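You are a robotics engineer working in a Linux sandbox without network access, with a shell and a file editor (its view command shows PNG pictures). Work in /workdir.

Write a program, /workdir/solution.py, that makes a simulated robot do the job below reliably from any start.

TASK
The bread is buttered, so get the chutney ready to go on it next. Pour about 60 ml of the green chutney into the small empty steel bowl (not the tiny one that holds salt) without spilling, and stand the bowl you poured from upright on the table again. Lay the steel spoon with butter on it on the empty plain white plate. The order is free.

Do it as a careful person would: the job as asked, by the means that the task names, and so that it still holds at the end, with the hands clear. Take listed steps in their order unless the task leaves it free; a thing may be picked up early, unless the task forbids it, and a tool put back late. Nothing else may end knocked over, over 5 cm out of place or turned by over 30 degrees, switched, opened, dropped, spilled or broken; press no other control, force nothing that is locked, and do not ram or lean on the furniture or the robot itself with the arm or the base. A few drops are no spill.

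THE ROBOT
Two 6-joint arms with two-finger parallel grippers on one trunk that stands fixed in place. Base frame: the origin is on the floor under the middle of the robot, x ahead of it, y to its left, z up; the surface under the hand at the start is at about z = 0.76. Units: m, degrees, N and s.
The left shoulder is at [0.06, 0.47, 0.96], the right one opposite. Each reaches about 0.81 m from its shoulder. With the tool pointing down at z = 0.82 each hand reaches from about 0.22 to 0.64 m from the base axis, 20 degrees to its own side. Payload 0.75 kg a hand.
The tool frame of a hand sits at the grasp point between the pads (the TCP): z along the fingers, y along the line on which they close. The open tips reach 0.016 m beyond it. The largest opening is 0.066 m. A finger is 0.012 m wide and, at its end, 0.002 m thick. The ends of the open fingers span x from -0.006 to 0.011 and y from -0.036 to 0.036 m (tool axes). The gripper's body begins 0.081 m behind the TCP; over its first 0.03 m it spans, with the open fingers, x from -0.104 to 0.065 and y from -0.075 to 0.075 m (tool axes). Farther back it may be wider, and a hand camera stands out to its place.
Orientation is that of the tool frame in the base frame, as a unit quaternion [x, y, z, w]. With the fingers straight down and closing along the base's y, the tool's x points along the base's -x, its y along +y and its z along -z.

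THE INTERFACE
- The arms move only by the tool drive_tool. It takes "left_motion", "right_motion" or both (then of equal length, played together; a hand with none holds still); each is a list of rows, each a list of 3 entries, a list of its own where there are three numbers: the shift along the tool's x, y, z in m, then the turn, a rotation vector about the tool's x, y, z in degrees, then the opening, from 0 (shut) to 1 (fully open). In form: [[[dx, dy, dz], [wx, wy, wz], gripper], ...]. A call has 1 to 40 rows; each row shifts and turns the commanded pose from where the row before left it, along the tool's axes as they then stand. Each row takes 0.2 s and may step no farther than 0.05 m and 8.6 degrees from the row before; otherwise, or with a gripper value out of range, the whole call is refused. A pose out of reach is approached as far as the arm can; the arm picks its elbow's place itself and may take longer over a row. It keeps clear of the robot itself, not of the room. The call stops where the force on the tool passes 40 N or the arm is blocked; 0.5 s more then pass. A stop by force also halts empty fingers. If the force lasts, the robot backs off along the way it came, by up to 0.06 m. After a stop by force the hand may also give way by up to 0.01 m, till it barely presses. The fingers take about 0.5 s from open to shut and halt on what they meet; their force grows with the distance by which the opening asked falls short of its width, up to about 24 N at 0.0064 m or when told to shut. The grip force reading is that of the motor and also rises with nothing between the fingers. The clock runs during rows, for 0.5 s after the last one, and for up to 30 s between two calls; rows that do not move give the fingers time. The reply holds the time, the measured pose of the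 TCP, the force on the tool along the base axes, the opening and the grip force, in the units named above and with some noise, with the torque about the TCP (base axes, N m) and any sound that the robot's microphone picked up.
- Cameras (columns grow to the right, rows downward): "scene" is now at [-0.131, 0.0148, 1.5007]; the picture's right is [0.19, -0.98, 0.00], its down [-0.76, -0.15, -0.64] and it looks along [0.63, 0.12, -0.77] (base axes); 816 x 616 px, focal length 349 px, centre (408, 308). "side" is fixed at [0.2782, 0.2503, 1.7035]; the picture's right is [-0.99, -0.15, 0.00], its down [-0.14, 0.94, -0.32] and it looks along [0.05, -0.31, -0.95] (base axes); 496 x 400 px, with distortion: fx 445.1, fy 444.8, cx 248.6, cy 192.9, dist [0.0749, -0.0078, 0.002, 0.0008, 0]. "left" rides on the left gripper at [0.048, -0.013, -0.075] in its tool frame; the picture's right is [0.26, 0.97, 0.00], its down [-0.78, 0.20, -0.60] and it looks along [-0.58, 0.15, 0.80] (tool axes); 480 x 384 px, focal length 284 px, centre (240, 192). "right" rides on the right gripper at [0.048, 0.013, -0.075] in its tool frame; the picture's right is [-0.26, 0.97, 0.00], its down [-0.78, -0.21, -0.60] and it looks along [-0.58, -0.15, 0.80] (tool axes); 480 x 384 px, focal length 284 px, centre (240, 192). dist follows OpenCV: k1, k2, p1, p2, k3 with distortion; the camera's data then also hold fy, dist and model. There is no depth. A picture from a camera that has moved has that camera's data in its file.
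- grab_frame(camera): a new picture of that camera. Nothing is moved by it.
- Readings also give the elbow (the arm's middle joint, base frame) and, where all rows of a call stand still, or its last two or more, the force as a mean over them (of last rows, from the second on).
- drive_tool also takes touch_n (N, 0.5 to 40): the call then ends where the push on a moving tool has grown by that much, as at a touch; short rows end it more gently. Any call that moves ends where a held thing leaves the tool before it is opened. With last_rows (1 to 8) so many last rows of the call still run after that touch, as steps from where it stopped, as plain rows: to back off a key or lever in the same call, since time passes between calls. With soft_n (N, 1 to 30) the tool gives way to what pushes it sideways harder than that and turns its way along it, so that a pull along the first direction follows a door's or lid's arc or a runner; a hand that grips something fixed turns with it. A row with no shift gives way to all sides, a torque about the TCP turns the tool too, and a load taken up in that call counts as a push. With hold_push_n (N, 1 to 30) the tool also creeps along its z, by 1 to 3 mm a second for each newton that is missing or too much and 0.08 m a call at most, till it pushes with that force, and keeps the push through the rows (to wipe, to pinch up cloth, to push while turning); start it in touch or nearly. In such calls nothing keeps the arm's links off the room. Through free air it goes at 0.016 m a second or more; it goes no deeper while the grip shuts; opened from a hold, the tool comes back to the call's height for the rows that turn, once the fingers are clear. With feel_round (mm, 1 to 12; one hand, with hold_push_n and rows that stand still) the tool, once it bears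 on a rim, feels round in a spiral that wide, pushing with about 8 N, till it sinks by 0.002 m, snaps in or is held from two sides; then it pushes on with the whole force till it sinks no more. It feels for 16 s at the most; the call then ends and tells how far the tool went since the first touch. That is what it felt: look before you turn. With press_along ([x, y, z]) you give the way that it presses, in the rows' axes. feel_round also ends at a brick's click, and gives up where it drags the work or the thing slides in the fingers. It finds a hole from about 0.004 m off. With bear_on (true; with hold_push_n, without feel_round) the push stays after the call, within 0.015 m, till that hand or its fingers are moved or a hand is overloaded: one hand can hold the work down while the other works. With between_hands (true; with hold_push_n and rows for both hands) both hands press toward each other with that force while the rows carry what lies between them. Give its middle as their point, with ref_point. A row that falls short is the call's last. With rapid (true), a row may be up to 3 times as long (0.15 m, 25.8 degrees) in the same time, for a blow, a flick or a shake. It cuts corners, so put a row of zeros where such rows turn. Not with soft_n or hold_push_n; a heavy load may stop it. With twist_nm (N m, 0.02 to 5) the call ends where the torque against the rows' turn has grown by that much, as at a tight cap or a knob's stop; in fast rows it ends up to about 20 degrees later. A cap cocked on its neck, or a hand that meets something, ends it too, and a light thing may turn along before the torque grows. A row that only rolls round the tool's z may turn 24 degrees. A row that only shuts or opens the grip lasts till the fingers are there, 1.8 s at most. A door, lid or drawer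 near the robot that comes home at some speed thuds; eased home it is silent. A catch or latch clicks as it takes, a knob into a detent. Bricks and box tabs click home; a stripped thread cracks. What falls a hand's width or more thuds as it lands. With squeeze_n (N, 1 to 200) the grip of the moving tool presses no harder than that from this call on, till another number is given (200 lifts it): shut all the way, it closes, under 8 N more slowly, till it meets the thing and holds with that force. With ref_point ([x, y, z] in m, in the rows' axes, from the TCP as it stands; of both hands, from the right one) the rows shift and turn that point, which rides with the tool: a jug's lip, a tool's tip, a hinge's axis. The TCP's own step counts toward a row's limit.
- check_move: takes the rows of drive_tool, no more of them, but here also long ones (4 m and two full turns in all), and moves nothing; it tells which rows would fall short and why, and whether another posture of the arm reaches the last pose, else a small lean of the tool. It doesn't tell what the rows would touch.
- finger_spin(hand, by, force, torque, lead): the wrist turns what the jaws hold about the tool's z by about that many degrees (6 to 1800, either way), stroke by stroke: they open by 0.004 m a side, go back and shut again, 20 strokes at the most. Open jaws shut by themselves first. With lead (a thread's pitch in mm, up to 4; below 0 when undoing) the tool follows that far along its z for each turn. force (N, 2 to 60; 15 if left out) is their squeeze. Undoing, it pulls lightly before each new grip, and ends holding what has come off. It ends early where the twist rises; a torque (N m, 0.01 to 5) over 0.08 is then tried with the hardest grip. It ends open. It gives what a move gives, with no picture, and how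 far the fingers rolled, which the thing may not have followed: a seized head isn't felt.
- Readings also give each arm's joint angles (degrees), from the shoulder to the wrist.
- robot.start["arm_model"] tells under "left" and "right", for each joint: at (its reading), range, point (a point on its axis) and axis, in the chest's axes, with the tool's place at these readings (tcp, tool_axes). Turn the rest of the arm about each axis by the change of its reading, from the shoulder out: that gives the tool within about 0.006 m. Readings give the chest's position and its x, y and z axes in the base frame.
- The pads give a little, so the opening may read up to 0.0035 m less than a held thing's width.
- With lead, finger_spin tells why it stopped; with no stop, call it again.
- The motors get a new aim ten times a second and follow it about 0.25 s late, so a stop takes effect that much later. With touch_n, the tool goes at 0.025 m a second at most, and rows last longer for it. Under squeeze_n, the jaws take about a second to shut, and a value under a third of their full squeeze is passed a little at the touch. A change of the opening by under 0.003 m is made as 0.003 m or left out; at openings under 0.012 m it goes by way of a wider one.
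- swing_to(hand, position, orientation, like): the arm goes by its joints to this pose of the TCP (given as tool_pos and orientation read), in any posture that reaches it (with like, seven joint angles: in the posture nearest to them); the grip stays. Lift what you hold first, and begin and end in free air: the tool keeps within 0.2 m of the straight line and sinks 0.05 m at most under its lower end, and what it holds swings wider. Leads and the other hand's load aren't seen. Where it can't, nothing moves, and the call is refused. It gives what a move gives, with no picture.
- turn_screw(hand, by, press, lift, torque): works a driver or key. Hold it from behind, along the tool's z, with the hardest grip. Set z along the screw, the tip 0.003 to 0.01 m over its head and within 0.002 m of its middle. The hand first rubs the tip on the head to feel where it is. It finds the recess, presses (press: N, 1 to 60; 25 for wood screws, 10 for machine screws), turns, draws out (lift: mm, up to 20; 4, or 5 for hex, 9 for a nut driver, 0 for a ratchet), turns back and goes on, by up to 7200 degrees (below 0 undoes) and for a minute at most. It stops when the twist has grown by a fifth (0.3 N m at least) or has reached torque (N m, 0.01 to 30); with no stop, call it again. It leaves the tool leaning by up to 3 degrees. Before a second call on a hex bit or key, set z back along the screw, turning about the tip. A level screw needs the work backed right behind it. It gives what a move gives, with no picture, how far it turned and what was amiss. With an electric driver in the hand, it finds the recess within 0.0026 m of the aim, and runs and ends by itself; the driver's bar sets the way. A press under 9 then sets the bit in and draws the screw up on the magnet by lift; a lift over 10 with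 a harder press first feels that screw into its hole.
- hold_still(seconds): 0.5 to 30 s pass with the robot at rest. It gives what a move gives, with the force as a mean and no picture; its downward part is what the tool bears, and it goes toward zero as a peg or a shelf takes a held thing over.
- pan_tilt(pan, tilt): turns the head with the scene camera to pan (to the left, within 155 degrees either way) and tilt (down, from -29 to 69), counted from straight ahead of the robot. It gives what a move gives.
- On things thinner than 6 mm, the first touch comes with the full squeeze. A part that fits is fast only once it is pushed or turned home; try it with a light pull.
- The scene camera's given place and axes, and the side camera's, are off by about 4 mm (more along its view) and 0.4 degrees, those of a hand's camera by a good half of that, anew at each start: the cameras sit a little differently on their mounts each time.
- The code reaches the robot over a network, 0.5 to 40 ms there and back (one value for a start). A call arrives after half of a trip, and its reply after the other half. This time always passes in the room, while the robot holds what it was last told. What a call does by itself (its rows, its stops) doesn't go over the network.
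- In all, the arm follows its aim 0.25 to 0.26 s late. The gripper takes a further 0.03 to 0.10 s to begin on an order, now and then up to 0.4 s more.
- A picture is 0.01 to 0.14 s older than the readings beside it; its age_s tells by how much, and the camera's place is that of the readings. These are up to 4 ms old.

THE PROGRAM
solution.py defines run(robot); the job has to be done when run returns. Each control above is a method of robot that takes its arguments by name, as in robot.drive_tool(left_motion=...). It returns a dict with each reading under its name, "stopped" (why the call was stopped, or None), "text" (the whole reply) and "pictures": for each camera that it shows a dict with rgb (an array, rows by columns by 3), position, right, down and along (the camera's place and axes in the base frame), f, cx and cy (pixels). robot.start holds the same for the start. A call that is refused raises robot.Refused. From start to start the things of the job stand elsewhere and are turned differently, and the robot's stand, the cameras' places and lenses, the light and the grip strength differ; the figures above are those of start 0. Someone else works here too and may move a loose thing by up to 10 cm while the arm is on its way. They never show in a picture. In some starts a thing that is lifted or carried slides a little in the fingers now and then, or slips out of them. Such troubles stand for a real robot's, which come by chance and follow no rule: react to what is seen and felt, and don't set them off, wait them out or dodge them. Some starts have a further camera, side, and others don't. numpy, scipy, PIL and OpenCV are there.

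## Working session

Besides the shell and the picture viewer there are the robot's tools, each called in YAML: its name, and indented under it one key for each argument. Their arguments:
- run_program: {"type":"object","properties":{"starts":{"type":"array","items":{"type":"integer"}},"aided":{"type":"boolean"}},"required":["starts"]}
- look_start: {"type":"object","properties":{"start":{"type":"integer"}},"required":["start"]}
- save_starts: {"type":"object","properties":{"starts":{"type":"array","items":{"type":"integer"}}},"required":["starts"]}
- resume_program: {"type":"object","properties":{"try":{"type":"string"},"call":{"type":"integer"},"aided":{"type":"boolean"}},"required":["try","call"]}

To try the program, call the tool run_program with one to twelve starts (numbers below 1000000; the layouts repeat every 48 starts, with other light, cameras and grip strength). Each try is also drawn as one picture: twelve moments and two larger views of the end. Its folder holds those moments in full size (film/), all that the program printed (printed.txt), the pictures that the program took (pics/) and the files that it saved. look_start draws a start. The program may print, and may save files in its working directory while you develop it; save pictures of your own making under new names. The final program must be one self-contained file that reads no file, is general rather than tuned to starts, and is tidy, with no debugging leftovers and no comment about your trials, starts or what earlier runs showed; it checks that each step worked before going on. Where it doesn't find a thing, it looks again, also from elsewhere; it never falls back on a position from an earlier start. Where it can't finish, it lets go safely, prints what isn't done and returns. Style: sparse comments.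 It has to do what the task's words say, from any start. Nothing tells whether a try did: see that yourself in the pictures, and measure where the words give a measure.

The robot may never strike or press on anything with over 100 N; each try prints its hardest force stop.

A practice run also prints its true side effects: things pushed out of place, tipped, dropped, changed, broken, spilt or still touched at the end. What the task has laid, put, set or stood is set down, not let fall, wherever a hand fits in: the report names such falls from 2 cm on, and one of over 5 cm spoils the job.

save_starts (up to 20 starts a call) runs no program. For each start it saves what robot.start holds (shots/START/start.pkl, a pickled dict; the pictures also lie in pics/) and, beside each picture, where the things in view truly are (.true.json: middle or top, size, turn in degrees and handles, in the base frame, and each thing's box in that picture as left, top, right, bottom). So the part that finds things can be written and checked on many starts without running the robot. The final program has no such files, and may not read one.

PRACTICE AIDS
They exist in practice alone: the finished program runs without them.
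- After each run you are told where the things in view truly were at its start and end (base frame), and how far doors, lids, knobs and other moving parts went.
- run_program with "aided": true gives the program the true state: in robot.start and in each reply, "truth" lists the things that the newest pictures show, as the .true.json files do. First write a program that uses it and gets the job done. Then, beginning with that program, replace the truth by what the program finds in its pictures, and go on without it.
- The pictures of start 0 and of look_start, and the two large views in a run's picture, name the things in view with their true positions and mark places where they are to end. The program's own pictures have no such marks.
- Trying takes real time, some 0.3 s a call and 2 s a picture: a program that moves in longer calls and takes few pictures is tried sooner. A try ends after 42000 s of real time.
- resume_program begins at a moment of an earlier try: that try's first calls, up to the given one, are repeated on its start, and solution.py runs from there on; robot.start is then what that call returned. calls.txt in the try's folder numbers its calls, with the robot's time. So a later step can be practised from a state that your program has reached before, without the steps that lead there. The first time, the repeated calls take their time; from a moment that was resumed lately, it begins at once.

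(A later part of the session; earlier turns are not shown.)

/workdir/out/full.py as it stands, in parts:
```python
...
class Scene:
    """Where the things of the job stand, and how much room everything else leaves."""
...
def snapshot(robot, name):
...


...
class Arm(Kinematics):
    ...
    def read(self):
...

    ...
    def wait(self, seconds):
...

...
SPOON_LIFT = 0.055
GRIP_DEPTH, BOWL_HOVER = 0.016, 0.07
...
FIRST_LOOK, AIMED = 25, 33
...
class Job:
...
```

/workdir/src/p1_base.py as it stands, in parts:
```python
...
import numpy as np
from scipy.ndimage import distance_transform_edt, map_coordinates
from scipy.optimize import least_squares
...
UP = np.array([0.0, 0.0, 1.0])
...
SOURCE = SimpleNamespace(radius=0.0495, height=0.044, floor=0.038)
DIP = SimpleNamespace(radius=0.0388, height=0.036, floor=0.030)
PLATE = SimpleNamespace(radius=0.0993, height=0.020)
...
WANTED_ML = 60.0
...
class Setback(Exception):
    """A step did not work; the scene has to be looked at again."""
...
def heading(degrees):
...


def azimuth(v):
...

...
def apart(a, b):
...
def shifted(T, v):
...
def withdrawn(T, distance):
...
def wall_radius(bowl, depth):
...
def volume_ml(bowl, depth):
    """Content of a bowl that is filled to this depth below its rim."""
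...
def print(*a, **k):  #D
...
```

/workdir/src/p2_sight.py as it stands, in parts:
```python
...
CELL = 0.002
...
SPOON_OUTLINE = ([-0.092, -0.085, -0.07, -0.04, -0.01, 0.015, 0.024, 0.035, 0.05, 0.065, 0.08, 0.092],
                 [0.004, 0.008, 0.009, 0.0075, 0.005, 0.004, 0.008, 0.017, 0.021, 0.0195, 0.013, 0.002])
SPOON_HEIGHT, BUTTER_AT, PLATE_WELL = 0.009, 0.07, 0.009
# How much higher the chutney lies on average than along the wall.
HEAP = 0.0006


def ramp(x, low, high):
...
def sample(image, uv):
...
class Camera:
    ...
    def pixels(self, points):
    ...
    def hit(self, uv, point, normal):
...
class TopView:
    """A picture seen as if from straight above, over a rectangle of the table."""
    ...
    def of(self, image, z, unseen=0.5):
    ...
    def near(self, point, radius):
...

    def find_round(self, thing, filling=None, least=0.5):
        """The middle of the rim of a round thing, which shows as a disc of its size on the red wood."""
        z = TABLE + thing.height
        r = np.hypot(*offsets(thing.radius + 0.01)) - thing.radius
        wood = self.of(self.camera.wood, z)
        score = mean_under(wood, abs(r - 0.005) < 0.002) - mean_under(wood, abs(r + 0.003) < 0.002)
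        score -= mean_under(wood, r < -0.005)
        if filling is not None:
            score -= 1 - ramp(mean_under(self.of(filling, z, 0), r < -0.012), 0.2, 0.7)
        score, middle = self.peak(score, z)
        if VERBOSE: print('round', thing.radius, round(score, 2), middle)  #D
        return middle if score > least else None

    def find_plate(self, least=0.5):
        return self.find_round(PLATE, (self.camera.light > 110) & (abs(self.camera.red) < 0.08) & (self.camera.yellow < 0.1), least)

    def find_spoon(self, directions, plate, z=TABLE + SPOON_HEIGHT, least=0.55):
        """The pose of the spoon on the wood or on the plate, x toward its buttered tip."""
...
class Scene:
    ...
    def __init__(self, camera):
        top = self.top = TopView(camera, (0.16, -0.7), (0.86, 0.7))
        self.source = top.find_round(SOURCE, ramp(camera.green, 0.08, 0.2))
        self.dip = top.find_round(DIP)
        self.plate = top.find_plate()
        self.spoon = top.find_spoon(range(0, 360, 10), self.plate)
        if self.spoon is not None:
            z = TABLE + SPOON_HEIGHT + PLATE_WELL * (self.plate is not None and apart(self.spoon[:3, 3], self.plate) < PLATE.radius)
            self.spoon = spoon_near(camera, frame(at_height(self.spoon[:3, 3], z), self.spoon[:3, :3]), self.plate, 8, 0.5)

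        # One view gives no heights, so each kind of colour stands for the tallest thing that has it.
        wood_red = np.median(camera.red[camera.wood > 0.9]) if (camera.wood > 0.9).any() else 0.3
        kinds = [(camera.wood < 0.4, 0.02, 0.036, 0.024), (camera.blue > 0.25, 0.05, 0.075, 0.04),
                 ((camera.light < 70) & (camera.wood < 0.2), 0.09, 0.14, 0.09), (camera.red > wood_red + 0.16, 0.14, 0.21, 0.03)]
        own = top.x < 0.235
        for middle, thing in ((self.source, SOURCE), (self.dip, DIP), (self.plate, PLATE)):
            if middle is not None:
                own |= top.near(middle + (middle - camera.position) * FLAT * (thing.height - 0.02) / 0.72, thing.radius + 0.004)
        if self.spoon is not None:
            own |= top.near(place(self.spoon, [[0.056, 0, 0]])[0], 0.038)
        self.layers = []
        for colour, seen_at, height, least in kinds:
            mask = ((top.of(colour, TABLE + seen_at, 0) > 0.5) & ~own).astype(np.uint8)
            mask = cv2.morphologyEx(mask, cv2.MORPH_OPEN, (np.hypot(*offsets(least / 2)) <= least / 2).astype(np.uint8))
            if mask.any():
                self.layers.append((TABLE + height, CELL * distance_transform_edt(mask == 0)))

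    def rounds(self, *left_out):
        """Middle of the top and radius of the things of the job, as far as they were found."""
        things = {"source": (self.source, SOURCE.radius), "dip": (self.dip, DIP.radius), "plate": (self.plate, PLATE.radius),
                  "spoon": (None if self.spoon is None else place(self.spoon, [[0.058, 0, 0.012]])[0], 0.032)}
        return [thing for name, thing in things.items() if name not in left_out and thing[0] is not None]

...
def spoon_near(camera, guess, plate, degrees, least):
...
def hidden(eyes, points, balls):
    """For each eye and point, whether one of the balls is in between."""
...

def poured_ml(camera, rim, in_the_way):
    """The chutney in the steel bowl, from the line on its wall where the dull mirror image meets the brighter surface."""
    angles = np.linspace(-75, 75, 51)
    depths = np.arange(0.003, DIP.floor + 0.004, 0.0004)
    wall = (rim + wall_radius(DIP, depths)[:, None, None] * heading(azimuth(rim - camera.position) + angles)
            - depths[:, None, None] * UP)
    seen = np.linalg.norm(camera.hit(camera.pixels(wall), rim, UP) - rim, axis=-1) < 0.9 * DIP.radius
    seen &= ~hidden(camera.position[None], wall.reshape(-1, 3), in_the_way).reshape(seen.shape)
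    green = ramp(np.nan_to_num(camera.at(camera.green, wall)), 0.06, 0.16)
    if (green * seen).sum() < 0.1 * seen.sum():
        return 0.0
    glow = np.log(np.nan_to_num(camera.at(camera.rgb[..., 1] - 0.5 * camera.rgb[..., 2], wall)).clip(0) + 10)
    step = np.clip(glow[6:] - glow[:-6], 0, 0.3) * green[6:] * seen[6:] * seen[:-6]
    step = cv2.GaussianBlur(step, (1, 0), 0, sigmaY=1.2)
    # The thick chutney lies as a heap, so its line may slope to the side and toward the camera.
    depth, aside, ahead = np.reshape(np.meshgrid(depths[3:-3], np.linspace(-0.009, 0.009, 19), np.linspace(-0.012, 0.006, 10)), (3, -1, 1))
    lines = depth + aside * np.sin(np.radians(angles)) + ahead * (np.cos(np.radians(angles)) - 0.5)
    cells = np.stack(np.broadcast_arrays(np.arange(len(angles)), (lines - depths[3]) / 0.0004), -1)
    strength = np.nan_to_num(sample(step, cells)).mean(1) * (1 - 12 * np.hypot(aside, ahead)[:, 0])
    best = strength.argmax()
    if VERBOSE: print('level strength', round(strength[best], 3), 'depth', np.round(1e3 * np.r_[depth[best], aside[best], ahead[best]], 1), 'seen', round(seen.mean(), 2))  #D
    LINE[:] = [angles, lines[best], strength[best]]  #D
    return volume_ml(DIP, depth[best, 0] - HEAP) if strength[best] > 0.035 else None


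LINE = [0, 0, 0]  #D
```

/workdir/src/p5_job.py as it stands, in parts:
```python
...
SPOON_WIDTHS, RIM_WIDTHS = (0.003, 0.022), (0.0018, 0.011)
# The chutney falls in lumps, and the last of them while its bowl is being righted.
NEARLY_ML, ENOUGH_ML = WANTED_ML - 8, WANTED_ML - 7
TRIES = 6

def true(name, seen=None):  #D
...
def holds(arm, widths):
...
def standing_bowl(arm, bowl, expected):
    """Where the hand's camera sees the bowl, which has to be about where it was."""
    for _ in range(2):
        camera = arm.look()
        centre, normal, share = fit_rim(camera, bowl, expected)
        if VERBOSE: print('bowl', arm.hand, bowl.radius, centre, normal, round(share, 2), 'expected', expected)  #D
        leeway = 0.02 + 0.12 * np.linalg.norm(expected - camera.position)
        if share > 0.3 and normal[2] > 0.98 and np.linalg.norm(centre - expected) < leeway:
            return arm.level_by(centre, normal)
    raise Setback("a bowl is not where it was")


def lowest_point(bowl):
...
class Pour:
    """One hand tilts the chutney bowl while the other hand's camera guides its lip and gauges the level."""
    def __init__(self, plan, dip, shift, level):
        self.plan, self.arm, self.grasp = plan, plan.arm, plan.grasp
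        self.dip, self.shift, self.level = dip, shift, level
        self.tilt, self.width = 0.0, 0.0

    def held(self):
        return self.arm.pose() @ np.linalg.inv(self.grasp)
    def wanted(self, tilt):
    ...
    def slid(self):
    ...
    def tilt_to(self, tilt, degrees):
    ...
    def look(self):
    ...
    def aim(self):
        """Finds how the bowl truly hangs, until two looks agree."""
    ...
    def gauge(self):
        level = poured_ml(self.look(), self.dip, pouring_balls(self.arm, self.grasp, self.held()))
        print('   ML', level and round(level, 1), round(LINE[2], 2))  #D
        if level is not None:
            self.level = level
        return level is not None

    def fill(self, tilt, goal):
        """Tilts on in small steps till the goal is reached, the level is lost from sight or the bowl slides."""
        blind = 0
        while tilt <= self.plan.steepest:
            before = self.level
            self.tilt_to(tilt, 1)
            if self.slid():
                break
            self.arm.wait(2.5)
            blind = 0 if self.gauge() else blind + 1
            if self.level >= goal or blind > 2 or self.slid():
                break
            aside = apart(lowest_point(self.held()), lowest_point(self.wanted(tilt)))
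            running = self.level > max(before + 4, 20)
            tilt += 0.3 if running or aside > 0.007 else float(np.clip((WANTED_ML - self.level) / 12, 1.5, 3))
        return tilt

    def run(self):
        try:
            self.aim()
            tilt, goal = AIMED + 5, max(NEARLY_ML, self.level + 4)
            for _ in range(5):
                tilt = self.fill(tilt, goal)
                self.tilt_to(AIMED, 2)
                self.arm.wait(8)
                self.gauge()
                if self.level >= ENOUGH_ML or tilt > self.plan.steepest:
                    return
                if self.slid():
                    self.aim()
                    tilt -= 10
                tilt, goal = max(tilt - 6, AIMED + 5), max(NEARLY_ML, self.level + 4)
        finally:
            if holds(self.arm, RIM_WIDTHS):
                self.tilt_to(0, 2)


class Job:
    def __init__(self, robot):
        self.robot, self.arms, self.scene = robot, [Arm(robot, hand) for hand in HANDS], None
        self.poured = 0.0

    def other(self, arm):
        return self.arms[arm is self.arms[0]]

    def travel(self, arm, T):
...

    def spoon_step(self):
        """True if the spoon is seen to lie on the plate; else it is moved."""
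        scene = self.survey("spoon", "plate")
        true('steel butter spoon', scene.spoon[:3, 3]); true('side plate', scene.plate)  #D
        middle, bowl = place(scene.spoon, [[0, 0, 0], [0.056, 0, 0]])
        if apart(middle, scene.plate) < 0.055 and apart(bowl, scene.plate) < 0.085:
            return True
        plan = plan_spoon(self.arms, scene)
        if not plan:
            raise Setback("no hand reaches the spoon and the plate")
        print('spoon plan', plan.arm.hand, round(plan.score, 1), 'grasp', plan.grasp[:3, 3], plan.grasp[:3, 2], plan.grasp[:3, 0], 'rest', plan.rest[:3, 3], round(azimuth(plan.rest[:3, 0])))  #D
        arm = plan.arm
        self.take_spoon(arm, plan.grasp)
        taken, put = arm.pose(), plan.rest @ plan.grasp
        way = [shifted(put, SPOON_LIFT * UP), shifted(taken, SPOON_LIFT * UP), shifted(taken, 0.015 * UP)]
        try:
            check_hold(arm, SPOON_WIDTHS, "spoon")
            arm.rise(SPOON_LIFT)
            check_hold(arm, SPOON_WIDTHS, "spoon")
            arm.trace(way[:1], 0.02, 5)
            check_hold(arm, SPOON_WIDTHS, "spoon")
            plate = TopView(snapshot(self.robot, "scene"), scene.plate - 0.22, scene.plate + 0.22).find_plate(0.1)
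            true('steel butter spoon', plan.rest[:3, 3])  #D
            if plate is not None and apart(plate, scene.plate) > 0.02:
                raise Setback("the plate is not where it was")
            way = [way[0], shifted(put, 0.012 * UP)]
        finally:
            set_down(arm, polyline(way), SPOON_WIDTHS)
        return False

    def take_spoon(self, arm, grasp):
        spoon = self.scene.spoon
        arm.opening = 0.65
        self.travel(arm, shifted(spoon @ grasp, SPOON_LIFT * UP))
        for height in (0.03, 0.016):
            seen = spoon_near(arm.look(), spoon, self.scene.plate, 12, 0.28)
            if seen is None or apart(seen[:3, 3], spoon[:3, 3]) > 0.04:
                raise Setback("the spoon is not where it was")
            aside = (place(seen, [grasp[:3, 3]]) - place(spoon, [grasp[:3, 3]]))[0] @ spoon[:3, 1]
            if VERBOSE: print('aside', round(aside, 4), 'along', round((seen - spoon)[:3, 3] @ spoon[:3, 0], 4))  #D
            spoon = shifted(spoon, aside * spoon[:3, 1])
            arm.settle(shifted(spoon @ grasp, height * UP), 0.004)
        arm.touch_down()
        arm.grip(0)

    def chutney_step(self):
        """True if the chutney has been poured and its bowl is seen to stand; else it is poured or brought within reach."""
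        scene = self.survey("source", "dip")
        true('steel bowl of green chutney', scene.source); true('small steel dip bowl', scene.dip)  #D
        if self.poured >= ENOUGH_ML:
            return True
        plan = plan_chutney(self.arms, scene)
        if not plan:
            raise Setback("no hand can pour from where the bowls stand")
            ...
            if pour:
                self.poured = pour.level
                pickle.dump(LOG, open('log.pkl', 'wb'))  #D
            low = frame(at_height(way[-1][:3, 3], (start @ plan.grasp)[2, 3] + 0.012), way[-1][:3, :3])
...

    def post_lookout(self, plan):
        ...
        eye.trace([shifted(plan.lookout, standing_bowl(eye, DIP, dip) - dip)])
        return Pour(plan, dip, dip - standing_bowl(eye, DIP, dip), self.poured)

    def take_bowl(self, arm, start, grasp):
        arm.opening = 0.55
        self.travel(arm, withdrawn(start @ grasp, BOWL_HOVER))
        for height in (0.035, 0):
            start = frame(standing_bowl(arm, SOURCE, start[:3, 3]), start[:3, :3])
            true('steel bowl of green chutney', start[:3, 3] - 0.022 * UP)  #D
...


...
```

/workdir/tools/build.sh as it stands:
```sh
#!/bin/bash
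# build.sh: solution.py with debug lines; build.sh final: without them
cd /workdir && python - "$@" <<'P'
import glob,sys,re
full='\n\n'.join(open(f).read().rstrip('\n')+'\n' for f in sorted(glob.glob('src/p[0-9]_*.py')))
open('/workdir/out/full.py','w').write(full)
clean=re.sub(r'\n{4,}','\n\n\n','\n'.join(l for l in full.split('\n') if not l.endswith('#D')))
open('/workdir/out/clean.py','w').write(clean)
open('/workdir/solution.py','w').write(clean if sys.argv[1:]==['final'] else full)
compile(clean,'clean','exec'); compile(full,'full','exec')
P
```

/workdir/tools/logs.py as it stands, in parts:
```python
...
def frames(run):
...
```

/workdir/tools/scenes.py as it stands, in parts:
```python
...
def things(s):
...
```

```bash
cd /workdir && python - <<'E'
p='/workdir/src/p1_base.py'; s=open(p).read()
s=s.replace("from scipy.ndimage import distance_transform_edt, map_coordinates","from scipy.ndimage import distance_transform_edt, map_coordinates, maximum_filter1d")
open(p,'w').write(s)

p='/workdir/src/p2_sight.py'; s=open(p).read()
s=s.replace('''# How much higher the chutney lies on average than along the wall.
HEAP = 0.0006
''','')
old=s[s.index('def poured_ml('):s.index('LINE = [0, 0, 0]')]
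new='''def poured_ml(camera, rim, in_the_way):
    """The chutney in the steel bowl, from the line on its wall where the dull mirror image meets the brighter surface."""
    angles = np.linspace(-75, 75, 51)
    depths = np.arange(0.003, DIP.floor + 0.004, 0.0004)
    wall = (rim + wall_radius(DIP, depths)[:, None, None] * heading(azimuth(rim - camera.position) + angles)
            - depths[:, None, None] * UP)
    seen = np.linalg.norm(camera.hit(camera.pixels(wall), rim, UP) - rim, axis=-1) < 0.9 * DIP.radius
    seen &= ~hidden(camera.position[None], wall.reshape(-1, 3), in_the_way).reshape(seen.shape)
    green = ramp(np.nan_to_num(camera.at(camera.green, wall)), 0.06, 0.16)
    if (green * seen).sum() < 0.1 * seen.sum():
        return 0.0
    # The thick chutney lies as a heap, so its line may slope to the side and toward the camera.
    depth, aside, ahead = np.reshape(np.meshgrid(depths[3:-3], np.linspace(-0.009, 0.009, 19), np.linspace(-0.012, 0.006, 10)), (3, -1))
    lines = depth + aside * np.sin(np.radians(angles))[:, None] + ahead * (np.cos(np.radians(angles))[:, None] - 0.5)
    cells = np.stack(np.broadcast_arrays(np.arange(len(angles))[:, None], (lines - depths[3]) / 0.0004), -1)

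    def strength(glow, weight):
        step = np.clip(np.log((glow[6:] + 10) / (glow[:-6] + 10)), 0, 0.3) * weight[6:] * seen[6:] * seen[:-6]
        step = cv2.GaussianBlur(step, (1, 0), 0, sigmaY=1.2)
        return np.nan_to_num(sample(step, cells)).mean(0) * (1 - 18 * np.hypot(aside, ahead))

    # Against the light its rounded edge is a band of glints and shade; the level is in the middle of that.
    g, b = (np.nan_to_num(camera.at(camera.rgb[..., k], wall)) for k in (1, 2))
    g[:4] = g[4]
    upper = strength(maximum_filter1d(g, 13, 0, origin=6), maximum_filter1d(green, 15, 0, origin=-7))
    lower = strength((g - 0.9 * b).clip(0), green) * (abs(depth - depth[upper.argmax()] - 0.002) < 0.003)
    LINE[:] = [angles, lines[:, upper.argmax()], upper.max(), volume_ml(DIP, depth[upper.argmax()]), volume_ml(DIP, depth[lower.argmax()])]  #D
    if min(upper.max(), lower.max()) < 0.035:
        return None
    return volume_ml(DIP, (depth[upper.argmax()] + depth[lower.argmax()]) / 2)


'''
s=s.replace(old,new)
s=s.replace('''    def rounds(self, *left_out):''','''    def vacated(self, name, camera):
        """Whether a later picture shows bare wood where this thing stood."""
        top, at = self.top, getattr(self, name)
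        if name == "spoon":
            u, v = np.moveaxis((np.stack([top.x, top.y], -1) - at[:2, 3]) @ at[:2, :2], -1, 0)
            z, covered = at[2, 3], abs(v) < np.interp(u, *SPOON_OUTLINE, left=0, right=0)
        else:
            z, covered = at[2], top.near(at, {"source": SOURCE, "dip": DIP, "plate": PLATE}[name].radius)
        bared = covered & (top.of(top.camera.wood, z) < 0.2) & (top.of(camera.wood, z) > 0.8)
        print('   vacated', name, round(bared.sum() * CELL ** 2 * 1e4, 1), 'cm2')  #D
        return bared.sum() * CELL ** 2 > 4e-4

    def rounds(self, *left_out):''')
s=s.replace('''    def find_plate(self, least=0.5):
        return self.find_round(PLATE, (self.camera.light > 110) & (abs(self.camera.red) < 0.08) & (self.camera.yellow < 0.1), least)

''','')
s=s.replace("self.plate = top.find_plate()","self.plate = top.find_round(PLATE, (camera.light > 110) & (abs(camera.red) < 0.08) & (camera.yellow < 0.1))")
s=s.replace("def find_round(self, thing, filling=None, least=0.5):","def find_round(self, thing, filling=None):").replace("return middle if score > least else None","return middle if score > 0.5 else None")
open(p,'w').write(s)

p='/workdir/src/p5_job.py'; s=open(p).read()
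s=s.replace("leeway = 0.02 + 0.12 * np","leeway = 0.03 + 0.15 * np")
s=s.replace('''            plate = TopView(snapshot(self.robot, "scene"), scene.plate - 0.22, scene.plate + 0.22).find_plate(0.1)
            true('steel butter spoon', plan.rest[:3, 3])  #D
            if plate is not None and apart(plate, scene.plate) > 0.02:
                raise Setback("the plate is not where it was")
''','''            self.check_places("plate")
            true('steel butter spoon', plan.rest[:3, 3])  #D
''')
s=s.replace('''    def spoon_step(self):''','''    def check_places(self, *names):
        camera = snapshot(self.robot, "scene")
        for name in names:
            if getattr(self.scene, name) is not None and self.scene.vacated(name, camera):
                raise Setback(f"the {name} has been moved")

    def spoon_step(self):''')
s=s.replace('''        self.travel(arm, shifted(spoon @ grasp, SPOON_LIFT * UP))
        for height in (0.03, 0.016):
            seen = spoon_near(arm.look(), spoon, self.scene.plate, 12, 0.28)
            if seen is None or apart(seen[:3, 3], spoon[:3, 3]) > 0.04:
''','''        self.travel(arm, shifted(spoon @ grasp, SPOON_LIFT * UP))
        self.check_places("spoon", "plate", "source", "dip")
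        for height in (0.03, 0.016):
            seen = spoon_near(arm.look(), spoon, self.scene.plate, 12, 0.28)
            if seen is None or (abs((seen - spoon)[:3, 3] @ spoon[:3, :2]) > (0.06, 0.03)).any():
''')
s=s.replace('''        return Pour(plan, dip, dip - standing_bowl(eye, DIP, dip), self.poured)
''','''        return Pour(plan, dip, dip - standing_bowl(eye, DIP, dip), self.poured)
''')
s=s.replace('''        self.travel(arm, withdrawn(start @ grasp, BOWL_HOVER))
''','''        self.travel(arm, withdrawn(start @ grasp, BOWL_HOVER))
        self.check_places("source", "dip", "plate")
''')
old=s[s.index('    def fill(self'):s.index('class Job:')]
new='''    def fill(self, tilt, goal):
        """Tilts on in small steps till the goal is reached, the level is lost from sight, the bowl slides or is drained."""
        blind = 0
        while self.draining < DRAINING_LOOKS:
            before = self.level
            self.tilt_to(tilt, 1)
            if self.slid():
                break
            self.arm.wait(2.5 if self.level < 36 else 1.2)
            blind = 0 if self.gauge() else blind + 1
            if self.level >= goal or blind > 2 or self.slid():
                break
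            aside = apart(lowest_point(self.held()), lowest_point(self.wanted(tilt)))
            running = self.level > max(before + 3.5, 20)
            tilt += 0.3 if running or aside > 0.007 else float(np.interp(self.level, (20, 40), (3, 1.2)))
            if tilt > self.plan.steepest:
                self.draining += 1
                tilt = self.plan.steepest - 5 * (self.draining % 2)
        return tilt

    def run(self):
        try:
            self.aim()
            tilt, goal = AIMED + 5, max(NEARLY_ML, self.level + 3)
            for _ in range(5):
                tilt = self.fill(tilt, goal)
                self.tilt_to(AIMED, 2)
                self.arm.wait(8)
                self.gauge()
                if self.enough() or self.draining >= DRAINING_LOOKS:
                    return
                if self.slid():
                    self.aim()
                    tilt -= 10
                tilt, goal = max(tilt - 6, AIMED + 5), max(NEARLY_ML, self.level + 3)
        finally:
            if holds(self.arm, RIM_WIDTHS):
                self.tilt_to(0, 2)


'''
s=s.replace(old,new)
s=s.replace('''        self.tilt, self.width = 0.0, 0.0

''','''        self.tilt, self.width, self.draining = 0.0, 0.0, 0

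    def enough(self):
        return self.level >= (ENOUGH_ML if self.draining < DRAINING_LOOKS else LEAST_ML)

''')
s=s.replace('''NEARLY_ML, ENOUGH_ML = WANTED_ML - 8, WANTED_ML - 7
TRIES = 6''','''NEARLY_ML, ENOUGH_ML, LEAST_ML = WANTED_ML - 8, WANTED_ML - 6, WANTED_ML - 10
TRIES, DRAINING_LOOKS = 6, 14''')
s=s.replace("        self.poured = 0.0\n","        self.poured, self.filled = 0.0, False\n")
s=s.replace("        if self.poured >= ENOUGH_ML:\n","        if self.filled:\n")
s=s.replace("                self.poured = pour.level\n","                self.poured, self.filled = pour.level, pour.enough()\n")
s=s.replace("print('   ML', level and round(level, 1), round(LINE[2], 2))  #D","print('   ML', level and round(level, 1), np.round(LINE[3:]) if level else '')  #D")
open(p,'w').write(s)
E
bash tools/build.sh; cd tools; cat > t_seq.py <<'E'
from unwrap import *
for run in sys.argv[1:]:
    v=[gauge(d) for d in frames(run)]
    print(run,' '.join('--' if x is None else f'{x:.0f}' for x in v if x!=0)[:150])
E
python t_seq.py 022_start26 022_start0 021_start1 021_start26 021_start28 020_start0 020_start7 020_start1 017_start6; cat t_spoon.py | head -30; timeout 500 python t_spoon.py
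```

```text
022_start26 17 19 21 20 31 32 39 39 39 39 39 46 52 53 53 53 53 53 53 53 53 58 57 58 60 60 60 60 60
022_start0 2 19 25 27 26 27 41 48 51 50 54 53
021_start1 -- 3 8 17 20 20 24 36 36 35 35 34 39 40 42 42 42 42 46 45 45 46 53 58
021_start26 6 21 26 31 31 32 32 35 39 39 40 40 40 49 50 55 55 56 55 56 54 56 56 56 56 56 55 56 56 56 57 56 61 63
021_start28 -- 2 10 11 9 29 39 42 41 42 42 46 50 61
020_start0 8 26 37 40 43 47 47 47 47 47 47 47 47 47 47 47 47 56 56
020_start7 11 28 34 32 32 32 32 32 44 50 50 49 50
020_start1 -- 4 12 12 19 23 23 31 32 32 34 34 29 38 36 38 38 38 39 39 39 38 39 39 38 38 38 38 40 41 40 38 40 38 40 39 38 38 39 38 38 38 38 38 38 38 38 41 47 45 4
017_start6 1 7 21 21 24 24 35 40 40 40 39 40 39 39 47 50 53
from scenes import *
for s in range(36):
    arms,S=get(s)
    if S.plate is None: continue
    t=time.time(); p=plan_spoon(arms,S)
    if p is None: print(s,S.spoon[:2,3],S.plate,None); continue
    print(s,S.spoon[:2,3],S.plate[:2],p.arm.hand,round(p.score,2),p.grasp[0,3],np.round(p.arm.inverse(S.spoon@p.grasp)),np.round(p.arm.inverse(p.rest@p.grasp)),round(np.degrees(np.arcsin(p.grasp[0,2]))),round(apart(p.rest[:3,3],S.plate),3),round(time.time()-t,1))
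0 [ 0.301 -0.227] [0.358 0.17 ] right -2.31 -0.038 [  28.   15.  146.   94.   22. -139.] [64. 55. 57.  4. 42. -9.] 30 0.024 0.2
1 [ 0.299 -0.187] [0.352 0.21 ] right -4.81 -0.038 [  31.   20.  146.  120.   31. -161.] [66. 57. 55.  5. 31. -7.] 40 0.024 0.2
2 [ 0.299 -0.187] [0.36  0.206] right -4.79 -0.038 [  31.   20.  146.  120.   31. -161.] [65. 57. 56.  6. 31. -9.] 40 0.024 0.2
3 [ 0.307 -0.173] [0.362 0.224] right -4.69 -0.038 [  32.   21.  142.  114.   30. -156.] [65. 59. 53.  5. 33. -8.] 40 0.036 0.2
4 [ 0.303 -0.133] [0.358 0.262] left -3.42 -0.005 [-62.  62.  48. -26.  50.  54.] [ -48.   31.  109.   34.   62. -140.] -30 0.012 0.2
5 [ 0.313 -0.181] [0.372 0.216] right -4.65 -0.038 [  31.   21.  143.  116.   30. -157.] [ 64.  58.  54.   6.  32. -10.] 40 0.036 0.2
6 [ 0.301 -0.231] [0.362 0.166] right -2.19 -0.038 [  27.   15.  146.   94.   22. -139.] [66. 54. 58. -4. 42.  8.] 30 0.024 0.2
7 [ 0.301 -0.231] [0.354 0.162] right -1.9 -0.038 [  27.   15.  146.   94.   22. -139.] [64. 55. 56.  4. 43. -8.] 30 0.012 0.2
8 [ 0.313 -0.187] [0.354 0.208] right -3.95 -0.038 [  30.   21.  143.  115.   31. -157.] [66. 57. 56.  5. 31. -8.] 40 0.024 0.2
9 [ 0.295 -0.227] [0.36 0.16] right -1.92 -0.038 [  28.   15.  147.   97.   22. -141.] [66. 53. 61. -4. 40.  8.] 30 0.024 0.2
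10 [ 0.305 -0.237] [0.366 0.166] right -2.28 -0.038 [  25.   15.  146.   92.   23. -139.] [65. 54. 58. -3. 42.  7.] 30 0.024 0.2
11 [ 0.309 -0.177] [0.308 0.22 ] right -3.71 -0.038 [  32.   21.  143.  118.   30. -158.] [70. 56. 59. -0. 29.  1.] 40 0.024 0.2
12 [ 0.351 -0.173] [0.402 0.218] right -5.33 -0.038 [  28.   24.  135.  105.   29. -147.] [65. 62. 46. -5. 36.  7.] 40 0.036 0.2
13 [ 0.305 -0.227] [0.36  0.168] right -2.25 -0.038 [  27.   15.  145.   93.   22. -138.] [66. 54. 58. -4. 42.  8.] 30 0.024 0.2
14 [ 0.347 -0.185] [0.38  0.212] right -4.1 -0.038 [  27.   23.  137.  105.   30. -149.] [66. 58. 55. -7. 32. 11.] 40 0.036 0.2
15 [ 0.305 -0.177] [0.36  0.218] right -4.78 -0.038 [  33.   21.  144.  119.   30. -159.] [65. 57. 56.  5. 31. -8.] 40 0.036 0.2
16 [ 0.359 -0.229] [0.416 0.166] right -2.82 -0.038 [  17.   23.  138.   96.   34. -149.] [61. 58. 55. -1. 31.  2.] 40 0.012 0.2
17 [ 0.309 -0.175] [0.37  0.224] right -5.18 -0.038 [  33.   21.  143.  118.   30. -157.] [65. 60. 51.  6. 34. -9.] 40 0.036 0.2
18 [ 0.305 -0.129] [0.364 0.268] left -2.84 -0.005 [-62.  61.  49. -26.  50.  55.] [ -48.   29.  113.   39.   57. -136.] -30 0.012 0.2
19 [ 0.305 -0.231] [0.312 0.168] right -1.31 -0.038 [  26.   15.  145.   93.   22. -138.] [68. 53. 61.  1. 40. -3.] 30 0.012 0.2
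20 [ 0.303 -0.179] [0.362 0.216] right -4.88 -0.038 [  33.   21.  144.  119.   30. -159.] [65. 57. 57.  6. 31. -9.] 40 0.036 0.2
21 [ 0.303 -0.173] [0.36 0.22] right -4.91 -0.038 [  34.   21.  143.  120.   30. -159.] [65. 58. 55.  5. 31. -8.] 40 0.036 0.2
22 [ 0.351 -0.129] [0.394 0.264] right -2.12 -0.005 [ 49.  34.  97.   0.  49. -27.] [ 49.  31. 104.  -0.  46. 109.] 0 0.427 1.9
24 [ 0.299 -0.183] [0.35 0.21] right -4.68 -0.038 [  32.   20.  145.  120.   31. -160.] [66. 57. 56.  5. 31. -7.] 40 0.024 0.2
25 [ 0.305 -0.131] [0.362 0.266] left -2.92 -0.005 [-62.  61.  48. -26.  50.  55.] [ -48.   29.  113.   39.   57. -136.] -30 0.012 0.2
26 [ 0.307 -0.177] [0.366 0.22 ] right -4.92 -0.038 [  32.   21.  143.  118.   30. -158.] [65. 58. 54.  6. 32. -9.] 40 0.036 0.2
27 [ 0.301 -0.179] [0.36 0.22] right -5.15 -0.038 [  33.   20.  145.  120.   31. -160.] [65. 57. 55.  5. 31. -8.] 40 0.036 0.2
28 [ 0.349 -0.181] [0.41  0.216] right -5.51 -0.038 [  27.   23.  136.  105.   30. -148.] [64. 62. 45. -4. 36.  6.] 40 0.036 0.2
29 [ 0.351 -0.133] [0.41 0.26] right -2.11 -0.005 [ 49.  34.  98.   0.  48. -27.] [ 49.  31. 104.  -0.  46. 109.] 0 0.426 1.5
30 [ 0.359 -0.141] [0.416 0.254] right -2.06 -0.005 [ 47.  34.  98.   0.  48. -29.] [ 49.  31. 104.  -0.  46. 109.] 0 0.421 1.6
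31 [ 0.313 -0.133] [0.37  0.258] left -3.36 -0.005 [-62.  63.  44. -25.  52.  54.] [ -48.   30.  110.   39.   58. -135.] -30 0.012 0.2
32 [ 0.305 -0.179] [0.33 0.22] right -4.33 -0.038 [  32.   21.  144.  119.   30. -159.] [68. 58. 55.  2. 31. -3.] 40 0.024 0.2
33 [ 0.349 -0.173] [0.4   0.216] right -5.06 -0.038 [  29.   24.  135.  106.   29. -147.] [65. 61. 48. -5. 35.  8.] 40 0.036 0.2
34 [ 0.299 -0.171] [0.32  0.218] right -4.25 -0.038 [  35.   21.  144.  122.   30. -159.] [69. 56. 58.  1. 30. -2.] 40 0.024 0.2
35 [ 0.305 -0.185] [0.36  0.208] right -4.51 -0.038 [  31.   21.  144.  118.   31. -159.] [65. 58. 55.  6. 32. -9.] 40 0.024 0.2
```

```bash
cd /workdir
cat > tools/brief.py <<'E'
import sys,re
for run in sys.argv[1:]:
    print('=====',run)
    out=[]; seq=None
    for l in open(f'/workdir/runs/{run}/log.txt'):
        l=l.rstrip()
        if re.match(r'\s+t \d|round |spoon score|   resync|aside|   true |level strength|bowl (left|right)|   vacated \w+ [01]\.',l): continue
        l=re.sub(r'\s+',' ',l).replace('[ ','[').replace('.]',']').replace('. ',' ')
        l=re.sub(r'dip (0\.[5-9]\d*|1\.0) \[[^\]]*\] ','',l)
        if l.startswith((' ML',' held')) and out: out[-1]+=l
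        else: out.append(l)
    res=[]; last=None
    for o in out:
        m=re.match(r'LOOK (\d+) tilt ([\d.]+) (dip \S+ \[[^\]]*\] )?(true tilt \d+ lip (\[[^\]]*\]) )?w ([\d.]+) model.* ML (\S+)',o)
        if not m:
            res.append(re.sub(r' model \[[^\]]*\]','',o)[:170]); last=None; continue
        i,t,dip,_,lip,w,ml=m.groups()
        if last is None: res.append('  pour:'); lastlip=None; lw=None
        s=f' {float(t):.0f}:{ml if ml=="None" else round(float(ml))}'
        if ml=='0.0' and last=='0.0': s=''
        if lip:
            v=[float(x) for x in lip[1:-1].split()]
            if lastlip is None or max(abs(a-b) for a,b in zip(v[:2],lastlip[:2]))>4 or v[2]<17 : s+=f'#{i}'+lip.replace(' ',','); lastlip=v
        if lw is None or abs(float(w)-lw)>.00032: s+=f'w{w}'; lw=float(w)
        if dip: s+='('+dip+')'
        res[-1]+=s; last=ml
    print('\n'.join(res[:60]))
E
python tools/brief.py 021_start14
```

```text
===== 021_start14
spoon plan right -4.1 grasp [-0.038 0 0.0081] [0.6428 0 -0.766 ] [-0.766 0 -0.6428] rest [0.3638 0.1799 0.782 ] 60
the spoon is not where it was
spoon plan right -4.1 grasp [-0.038 0 0.0081] [0.6428 0 -0.766 ] [-0.766 0 -0.6428] rest [0.3619 0.1799 0.782 ] 60
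the spoon is not where it was
spoon plan right -4.1 grasp [-0.038 0 0.0081] [0.6428 0 -0.766 ] [-0.766 0 -0.6428] rest [0.3619 0.1799 0.782 ] 60
chutney plan right -11.2 relay [0.52 -0 0.826]
chutney plan left -6.6 dir 225 [-2.7 -1.5 -0.5 -1.9 47 104 ]
LOOK 0 tilt 0.0 w 0.0037 model
LOOK 1 tilt 25 true tilt 24 lip [31 -6 69] w 0.0034 held 0.69 off [5.6 -16.4 -4.2] angle 3.6 tilt 24.6
LOOK 2 tilt 33 true tilt 32 lip [23 16 67] w 0.0034 held 0.53 off [1.9 2.1 1.7] angle 0.9 tilt 33.2
  pour: 38:0#3[22,14,56]w0.0034#8[29,15,50] 59:15 62:19 65:19 68:30 68:34 69:39 69:40#16[35,17,48] 71:40 72:40 74:40 76:46 76:49 77:52 79:52 80:52 82:55 33:56#26[20,13,69]
Done: about 56 ml poured.
```

run_program:
  starts: [29,4,14,12,23]
  aided: true

```text
start 29: the program ran to its end; ended at 215 s after 118 calls; force stops 0; side effects: none; picture: runs/024_start29/film.png
truly, at the start (base frame, m): steel bowl of green chutney middle [0.534, -0.177, 0.782], turned -27.0 degrees; small steel dip bowl middle [0.583, 0.014, 0.778], turned -154.0 degrees; plank table top [0.52, 0.0, 0.76], turned -90.0 degrees; steel butter spoon middle [0.353, -0.131, 0.766], turned 77.0 degrees; side plate middle [0.41, 0.265, 0.77], turned -90.0 degrees; butter-smeared bread slice middle [0.362, 0.067, 0.786]; bread slice middle [0.348, 0.062, 0.773]; speckled side plate middle [0.346, 0.06, 0.769], turned -90.0 degrees; tomato slice middle [0.408, 0.443, 0.774], turned -15.0 degrees; tomato slice middle [0.345, 0.46, 0.767], turned 33.0 degrees; tomato slice middle [0.414, 0.452, 0.767], turned -7.0 degrees; steel plate of salad slices middle [0.39, 0.505, 0.769], turned -90.0 degrees; tomato slice middle [0.375, 0.513, 0.768], turned 171.0 degrees
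truly, at the end (base frame, m): steel bowl of green chutney middle [0.531, -0.175, 0.782], turned -26.0 degrees; small steel dip bowl middle [0.583, 0.014, 0.778], turned -154.0 degrees; plank table top [0.52, 0.0, 0.76], turned -90.0 degrees; steel butter spoon middle [0.42, 0.262, 0.778], turned -145.0 degrees; side plate middle [0.41, 0.265, 0.77], turned -90.0 degrees; tomato slice middle [0.345, 0.46, 0.767], turned 33.0 degrees; tomato slice middle [0.375, 0.513, 0.768], turned 171.0 degrees; tomato slice middle [0.408, 0.443, 0.774], turned -15.0 degrees; steel plate of salad slices middle [0.39, 0.505, 0.769], turned -90.0 degrees; cucumber slice middle [0.366, 0.567, 0.767], turned 151.0 degrees; tomato slice middle [0.414, 0.452, 0.767], turned -7.0 degrees; cucumber slice middle [0.408, 0.554, 0.771], turned 170.0 degrees; cucumber slice middle [0.414, 0.563, 0.766], turned -95.0 degrees; sandwich press lid middle [0.457, -0.695, 0.853], turned to -0.0 degrees (shut 0.0, open 100.0); cucumber slice middle [0.449, 0.529, 0.766], turned 156.0 degrees; lunch box lid middle [0.58, -0.423, 0.827], turned to -0.0 degrees (shut 0.0, open 105.0)
truly, parts that move: sandwich press lid turns from 0 (shut) to 100 (open) degrees: -0 at the start, -0 to -0 on the way, -0 at the end; lunch box lid turns from 0 (shut) to 105 (open) degrees: -0 at the start, -0 to -0 on the way, -0 at the end; tomato ketchup bottle flip lid turns from 0 (shut) to 150 (open) degrees: -0 at the start, -0 to -0 on the way, -0 at the end; dial turns from 0 (shut) to 355 (open) degrees: 0 at the start, 0 to 0 on the way, 0 at the end

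start 4: the program ran to its end; ended at 261 s after 118 calls; force stops 0; side effects: none; picture: runs/024_start4/film.png
truly, at the start (base frame, m): steel bowl of green chutney middle [0.42, -0.144, 0.782], turned -98.0 degrees; small steel dip bowl middle [0.543, 0.013, 0.778], turned -104.0 degrees; plank table top [0.47, 0.0, 0.76], turned -90.0 degrees; steel butter spoon middle [0.303, -0.131, 0.766], turned 77.0 degrees; side plate middle [0.36, 0.265, 0.77], turned -90.0 degrees; butter-smeared bread slice middle [0.312, 0.067, 0.786]; bread slice middle [0.298, 0.062, 0.773]; speckled side plate middle [0.297, 0.059, 0.769], turned -90.0 degrees; tomato slice middle [0.358, 0.443, 0.774], turned -15.0 degrees; tomato slice middle [0.364, 0.452, 0.767], turned -7.0 degrees; tomato ketchup bottle flip lid middle [0.675, -0.25, 0.96], turned to -0.0 degrees (shut 0.0, open 150.0)
truly, at the end (base frame, m): steel bowl of green chutney middle [0.422, -0.142, 0.782], turned -101.0 degrees; small steel dip bowl middle [0.543, 0.013, 0.778], turned -104.0 degrees; plank table top [0.47, 0.0, 0.76], turned -90.0 degrees; steel butter spoon middle [0.303, -0.131, 0.766], turned 77.0 degrees; side plate middle [0.36, 0.265, 0.77], turned -90.0 degrees; tomato slice middle [0.295, 0.46, 0.767], turned 33.0 degrees; tomato slice middle [0.358, 0.443, 0.774], turned -15.0 degrees; tomato slice middle [0.325, 0.513, 0.768], turned 171.0 degrees; tomato slice middle [0.364, 0.452, 0.767], turned -7.0 degrees; steel plate of salad slices middle [0.34, 0.505, 0.769], turned -90.0 degrees; cucumber slice middle [0.358, 0.554, 0.771], turned 170.0 degrees; cucumber slice middle [0.317, 0.566, 0.767], turned 151.0 degrees; cucumber slice middle [0.364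, 0.563, 0.766], turned -95.0 degrees; sandwich press lid middle [0.407, -0.695, 0.853], turned to -0.0 degrees (shut 0.0, open 100.0); cucumber slice middle [0.399, 0.528, 0.766], turned 156.0 degrees; lunch box lid middle [0.53, -0.423, 0.827], turned to -0.0 degrees (shut 0.0, open 105.0)
truly, parts that move: tomato ketchup bottle flip lid turns from 0 (shut) to 150 (open) degrees: -0 at the start, -0 to -0 on the way, -0 at the end; sandwich press lid turns from 0 (shut) to 100 (open) degrees: -0 at the start, -0 to -0 on the way, -0 at the end; lunch box lid turns from 0 (shut) to 105 (open) degrees: -0 at the start, -0 to -0 on the way, -0 at the end; dial turns from 0 (shut) to 355 (open) degrees: 0 at the start, 0 to 0 on the way, 0 at the end

start 14: the program ran to its end; ended at 280 s after 156 calls; force stops 0; side effects: none; picture: runs/024_start14/film.png
truly, at the start (base frame, m): steel bowl of green chutney middle [0.495, -0.28, 0.782], turned 64.0 degrees; small steel dip bowl middle [0.615, 0.105, 0.778], turned -63.0 degrees; plank table top [0.52, -0.05, 0.76], turned -90.0 degrees; steel butter spoon middle [0.353, -0.181, 0.766], turned 77.0 degrees; side plate middle [0.381, 0.217, 0.77], turned -92.0 degrees; butter-smeared bread slice middle [0.362, 0.017, 0.786]; bread slice middle [0.348, 0.012, 0.773]; speckled side plate middle [0.346, 0.009, 0.769], turned -90.0 degrees; tomato slice middle [0.408, 0.393, 0.774], turned -15.0 degrees; tomato slice middle [0.345, 0.41, 0.767], turned 33.0 degrees; tomato slice middle [0.414, 0.402, 0.767], turned -7.0 degrees; tomato ketchup bottle flip lid middle [0.725, -0.3, 0.96], turned to -0.0 degrees (shut 0.0, open 150.0); tiny steel salt bowl middle [0.702, -0.205, 0.774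], turned -90.0 degrees; steel plate of salad slices middle [0.39, 0.455, 0.769], turned -90.0 degrees; tomato slice middle [0.375, 0.463, 0.768], turned 171.0 degrees
truly, at the end (base frame, m): steel bowl of green chutney middle [0.507, -0.009, 0.782], turned 98.0 degrees; small steel dip bowl middle [0.615, 0.105, 0.778], turned -63.0 degrees; plank table top [0.52, -0.05, 0.76], turned -90.0 degrees; steel butter spoon middle [0.372, 0.17, 0.777], turned 59.0 degrees; side plate middle [0.381, 0.217, 0.77], turned -92.0 degrees; tomato slice middle [0.375, 0.463, 0.768], turned 171.0 degrees; tomato slice middle [0.345, 0.41, 0.767], turned 33.0 degrees; cucumber slice middle [0.366, 0.516, 0.767], turned 151.0 degrees; steel plate of salad slices middle [0.39, 0.455, 0.769], turned -90.0 degrees; cucumber slice middle [0.408, 0.504, 0.771], turned 170.0 degrees; tomato slice middle [0.408, 0.393, 0.774], turned -15.0 degrees; cucumber slice middle [0.414, 0.513, 0.766], turned -95.0 degrees; tomato slice middle [0.414, 0.402, 0.767], turned -7.0 degrees; cucumber slice middle [0.449, 0.478, 0.766], turned 156.0 degrees; boiled potato slice middle [0.416, 0.648, 0.768], turned 171.0 degrees; onion slice middle [0.333, 0.685, 0.766], turned 160.0 degrees
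truly, parts that move: tomato ketchup bottle flip lid turns from 0 (shut) to 150 (open) degrees: -0 at the start, -0 to -0 on the way, -0 at the end; lunch box lid turns from 0 (shut) to 105 (open) degrees: -0 at the start, -0 to -0 on the way, -0 at the end; dial turns from 0 (shut) to 355 (open) degrees: 0 at the start, 0 to 0 on the way, 0 at the end; sandwich press lid turns from 0 (shut) to 100 (open) degrees: -0 at the start, -0 to -0 on the way, -0 at the end

start 12: the program ran to its end; ended at 198 s after 110 calls; force stops 0; side effects: none; picture: runs/024_start12/film.png
truly, at the start (base frame, m): steel bowl of green chutney middle [0.505, -0.182, 0.782], turned 56.0 degrees; small steel dip bowl middle [0.599, 0.01, 0.778], turned -6.0 degrees; plank table top [0.52, -0.05, 0.76], turned -90.0 degrees; steel butter spoon middle [0.353, -0.181, 0.766], turned 77.0 degrees; side plate middle [0.41, 0.215, 0.77], turned -90.0 degrees; butter-smeared bread slice middle [0.362, 0.017, 0.786]; bread slice middle [0.348, 0.012, 0.773]; speckled side plate middle [0.346, 0.009, 0.769], turned -90.0 degrees; tomato slice middle [0.408, 0.393, 0.774], turned -15.0 degrees; tomato slice middle [0.345, 0.41, 0.767], turned 33.0 degrees
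truly, at the end (base frame, m): steel bowl of green chutney middle [0.506, -0.179, 0.782], turned 55.0 degrees; small steel dip bowl middle [0.599, 0.01, 0.778], turned -6.0 degrees; plank table top [0.52, -0.05, 0.76], turned -90.0 degrees; steel butter spoon middle [0.391, 0.187, 0.777], turned 62.0 degrees; side plate middle [0.41, 0.215, 0.77], turned -90.0 degrees; tomato slice middle [0.375, 0.463, 0.768], turned 171.0 degrees; tomato slice middle [0.345, 0.41, 0.767], turned 33.0 degrees; cucumber slice middle [0.366, 0.516, 0.767], turned 151.0 degrees; steel plate of salad slices middle [0.39, 0.455, 0.769], turned -90.0 degrees; cucumber slice middle [0.408, 0.504, 0.771], turned 170.0 degrees; tomato slice middle [0.408, 0.393, 0.774], turned -15.0 degrees; cucumber slice middle [0.414, 0.513, 0.766], turned -95.0 degrees; tomato slice middle [0.414, 0.402, 0.767], turned -7.0 degrees; cucumber slice middle [0.449, 0.478, 0.766], turned 156.0 degrees; boiled potato slice middle [0.416, 0.648, 0.768], turned 171.0 degrees; lunch box lid middle [0.58, -0.473, 0.827], turned to -0.0 degrees (shut 0.0, open 105.0)
truly, parts that move: lunch box lid turns from 0 (shut) to 105 (open) degrees: -0 at the start, -0 to -0 on the way, -0 at the end; sandwich press lid turns from 0 (shut) to 100 (open) degrees: -0 at the start, -0 to -0 on the way, -0 at the end; tomato ketchup bottle flip lid turns from 0 (shut) to 150 (open) degrees: -0 at the start, -0 to -0 on the way, -0 at the end; dial turns from 0 (shut) to 355 (open) degrees: 0 at the start, 0 to 0 on the way, 0 at the end

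start 23: the program ran to its end; ended at 557 s after 364 calls; force stops 0; side effects: none; picture: runs/024_start23/film.png
truly, at the start (base frame, m): steel bowl of green chutney middle [0.484, -0.147, 0.782], turned -104.0 degrees; small steel dip bowl middle [0.555, 0.096, 0.778], turned -72.0 degrees; plank table top [0.47, -0.05, 0.76], turned -90.0 degrees; steel butter spoon middle [0.303, -0.181, 0.766], turned 77.0 degrees; side plate middle [0.36, 0.215, 0.77], turned -90.0 degrees; butter-smeared bread slice middle [0.312, 0.017, 0.786]; bread slice middle [0.298, 0.012, 0.773]; speckled side plate middle [0.296, 0.009, 0.769], turned -90.0 degrees; tomato slice middle [0.358, 0.393, 0.774], turned -15.0 degrees; tomato slice middle [0.364, 0.402, 0.767], turned -7.0 degrees; tomato slice middle [0.295, 0.41, 0.767], turned 33.0 degrees; tomato ketchup bottle flip lid middle [0.675, -0.3, 0.96], turned to -0.0 degrees (shut 0.0, open 150.0); steel plate of salad slices middle [0.34, 0.455, 0.769], turned -90.0 degrees; tomato slice middle [0.325, 0.463, 0.768], turned 171.0 degrees; block of soft butter middle [0.635, 0.311, 0.777]; tiny steel salt bowl middle [0.652, -0.205, 0.774], turned -90.0 degrees
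truly, at the end (base frame, m): steel bowl of green chutney middle [0.496, -0.036, 0.782], turned -98.0 degrees; small steel dip bowl middle [0.555, 0.096, 0.778], turned -72.0 degrees; plank table top [0.47, -0.05, 0.76], turned -90.0 degrees; steel butter spoon middle [0.362, 0.187, 0.777], turned 68.0 degrees; side plate middle [0.36, 0.215, 0.77], turned -90.0 degrees; tomato slice middle [0.325, 0.463, 0.768], turned 171.0 degrees; cucumber slice middle [0.358, 0.504, 0.771], turned 170.0 degrees; cucumber slice middle [0.316, 0.516, 0.767], turned 151.0 degrees; tomato slice middle [0.295, 0.41, 0.767], turned 33.0 degrees; steel plate of salad slices middle [0.34, 0.455, 0.769], turned -90.0 degrees; tomato slice middle [0.358, 0.393, 0.774], turned -15.0 degrees; cucumber slice middle [0.364, 0.513, 0.766], turned -95.0 degrees; tomato slice middle [0.364, 0.402, 0.767], turned -7.0 degrees; cucumber slice middle [0.399, 0.478, 0.766], turned 156.0 degrees; lunch box lid middle [0.53, -0.473, 0.827], turned to -0.0 degrees (shut 0.0, open 105.0); boiled potato slice middle [0.366, 0.648, 0.768], turned 171.0 degrees
truly, parts that move: tomato ketchup bottle flip lid turns from 0 (shut) to 150 (open) degrees: -0 at the start, -0 to -0 on the way, -0 at the end; lunch box lid turns from 0 (shut) to 105 (open) degrees: -0 at the start, -0 to -0 on the way, -0 at the end; sandwich press lid turns from 0 (shut) to 100 (open) degrees: -0 at the start, -0 to -0 on the way, -0 at the end; dial turns from 0 (shut) to 355 (open) degrees: 0 at the start, 0 to 0 on the way, 0 at the end
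```

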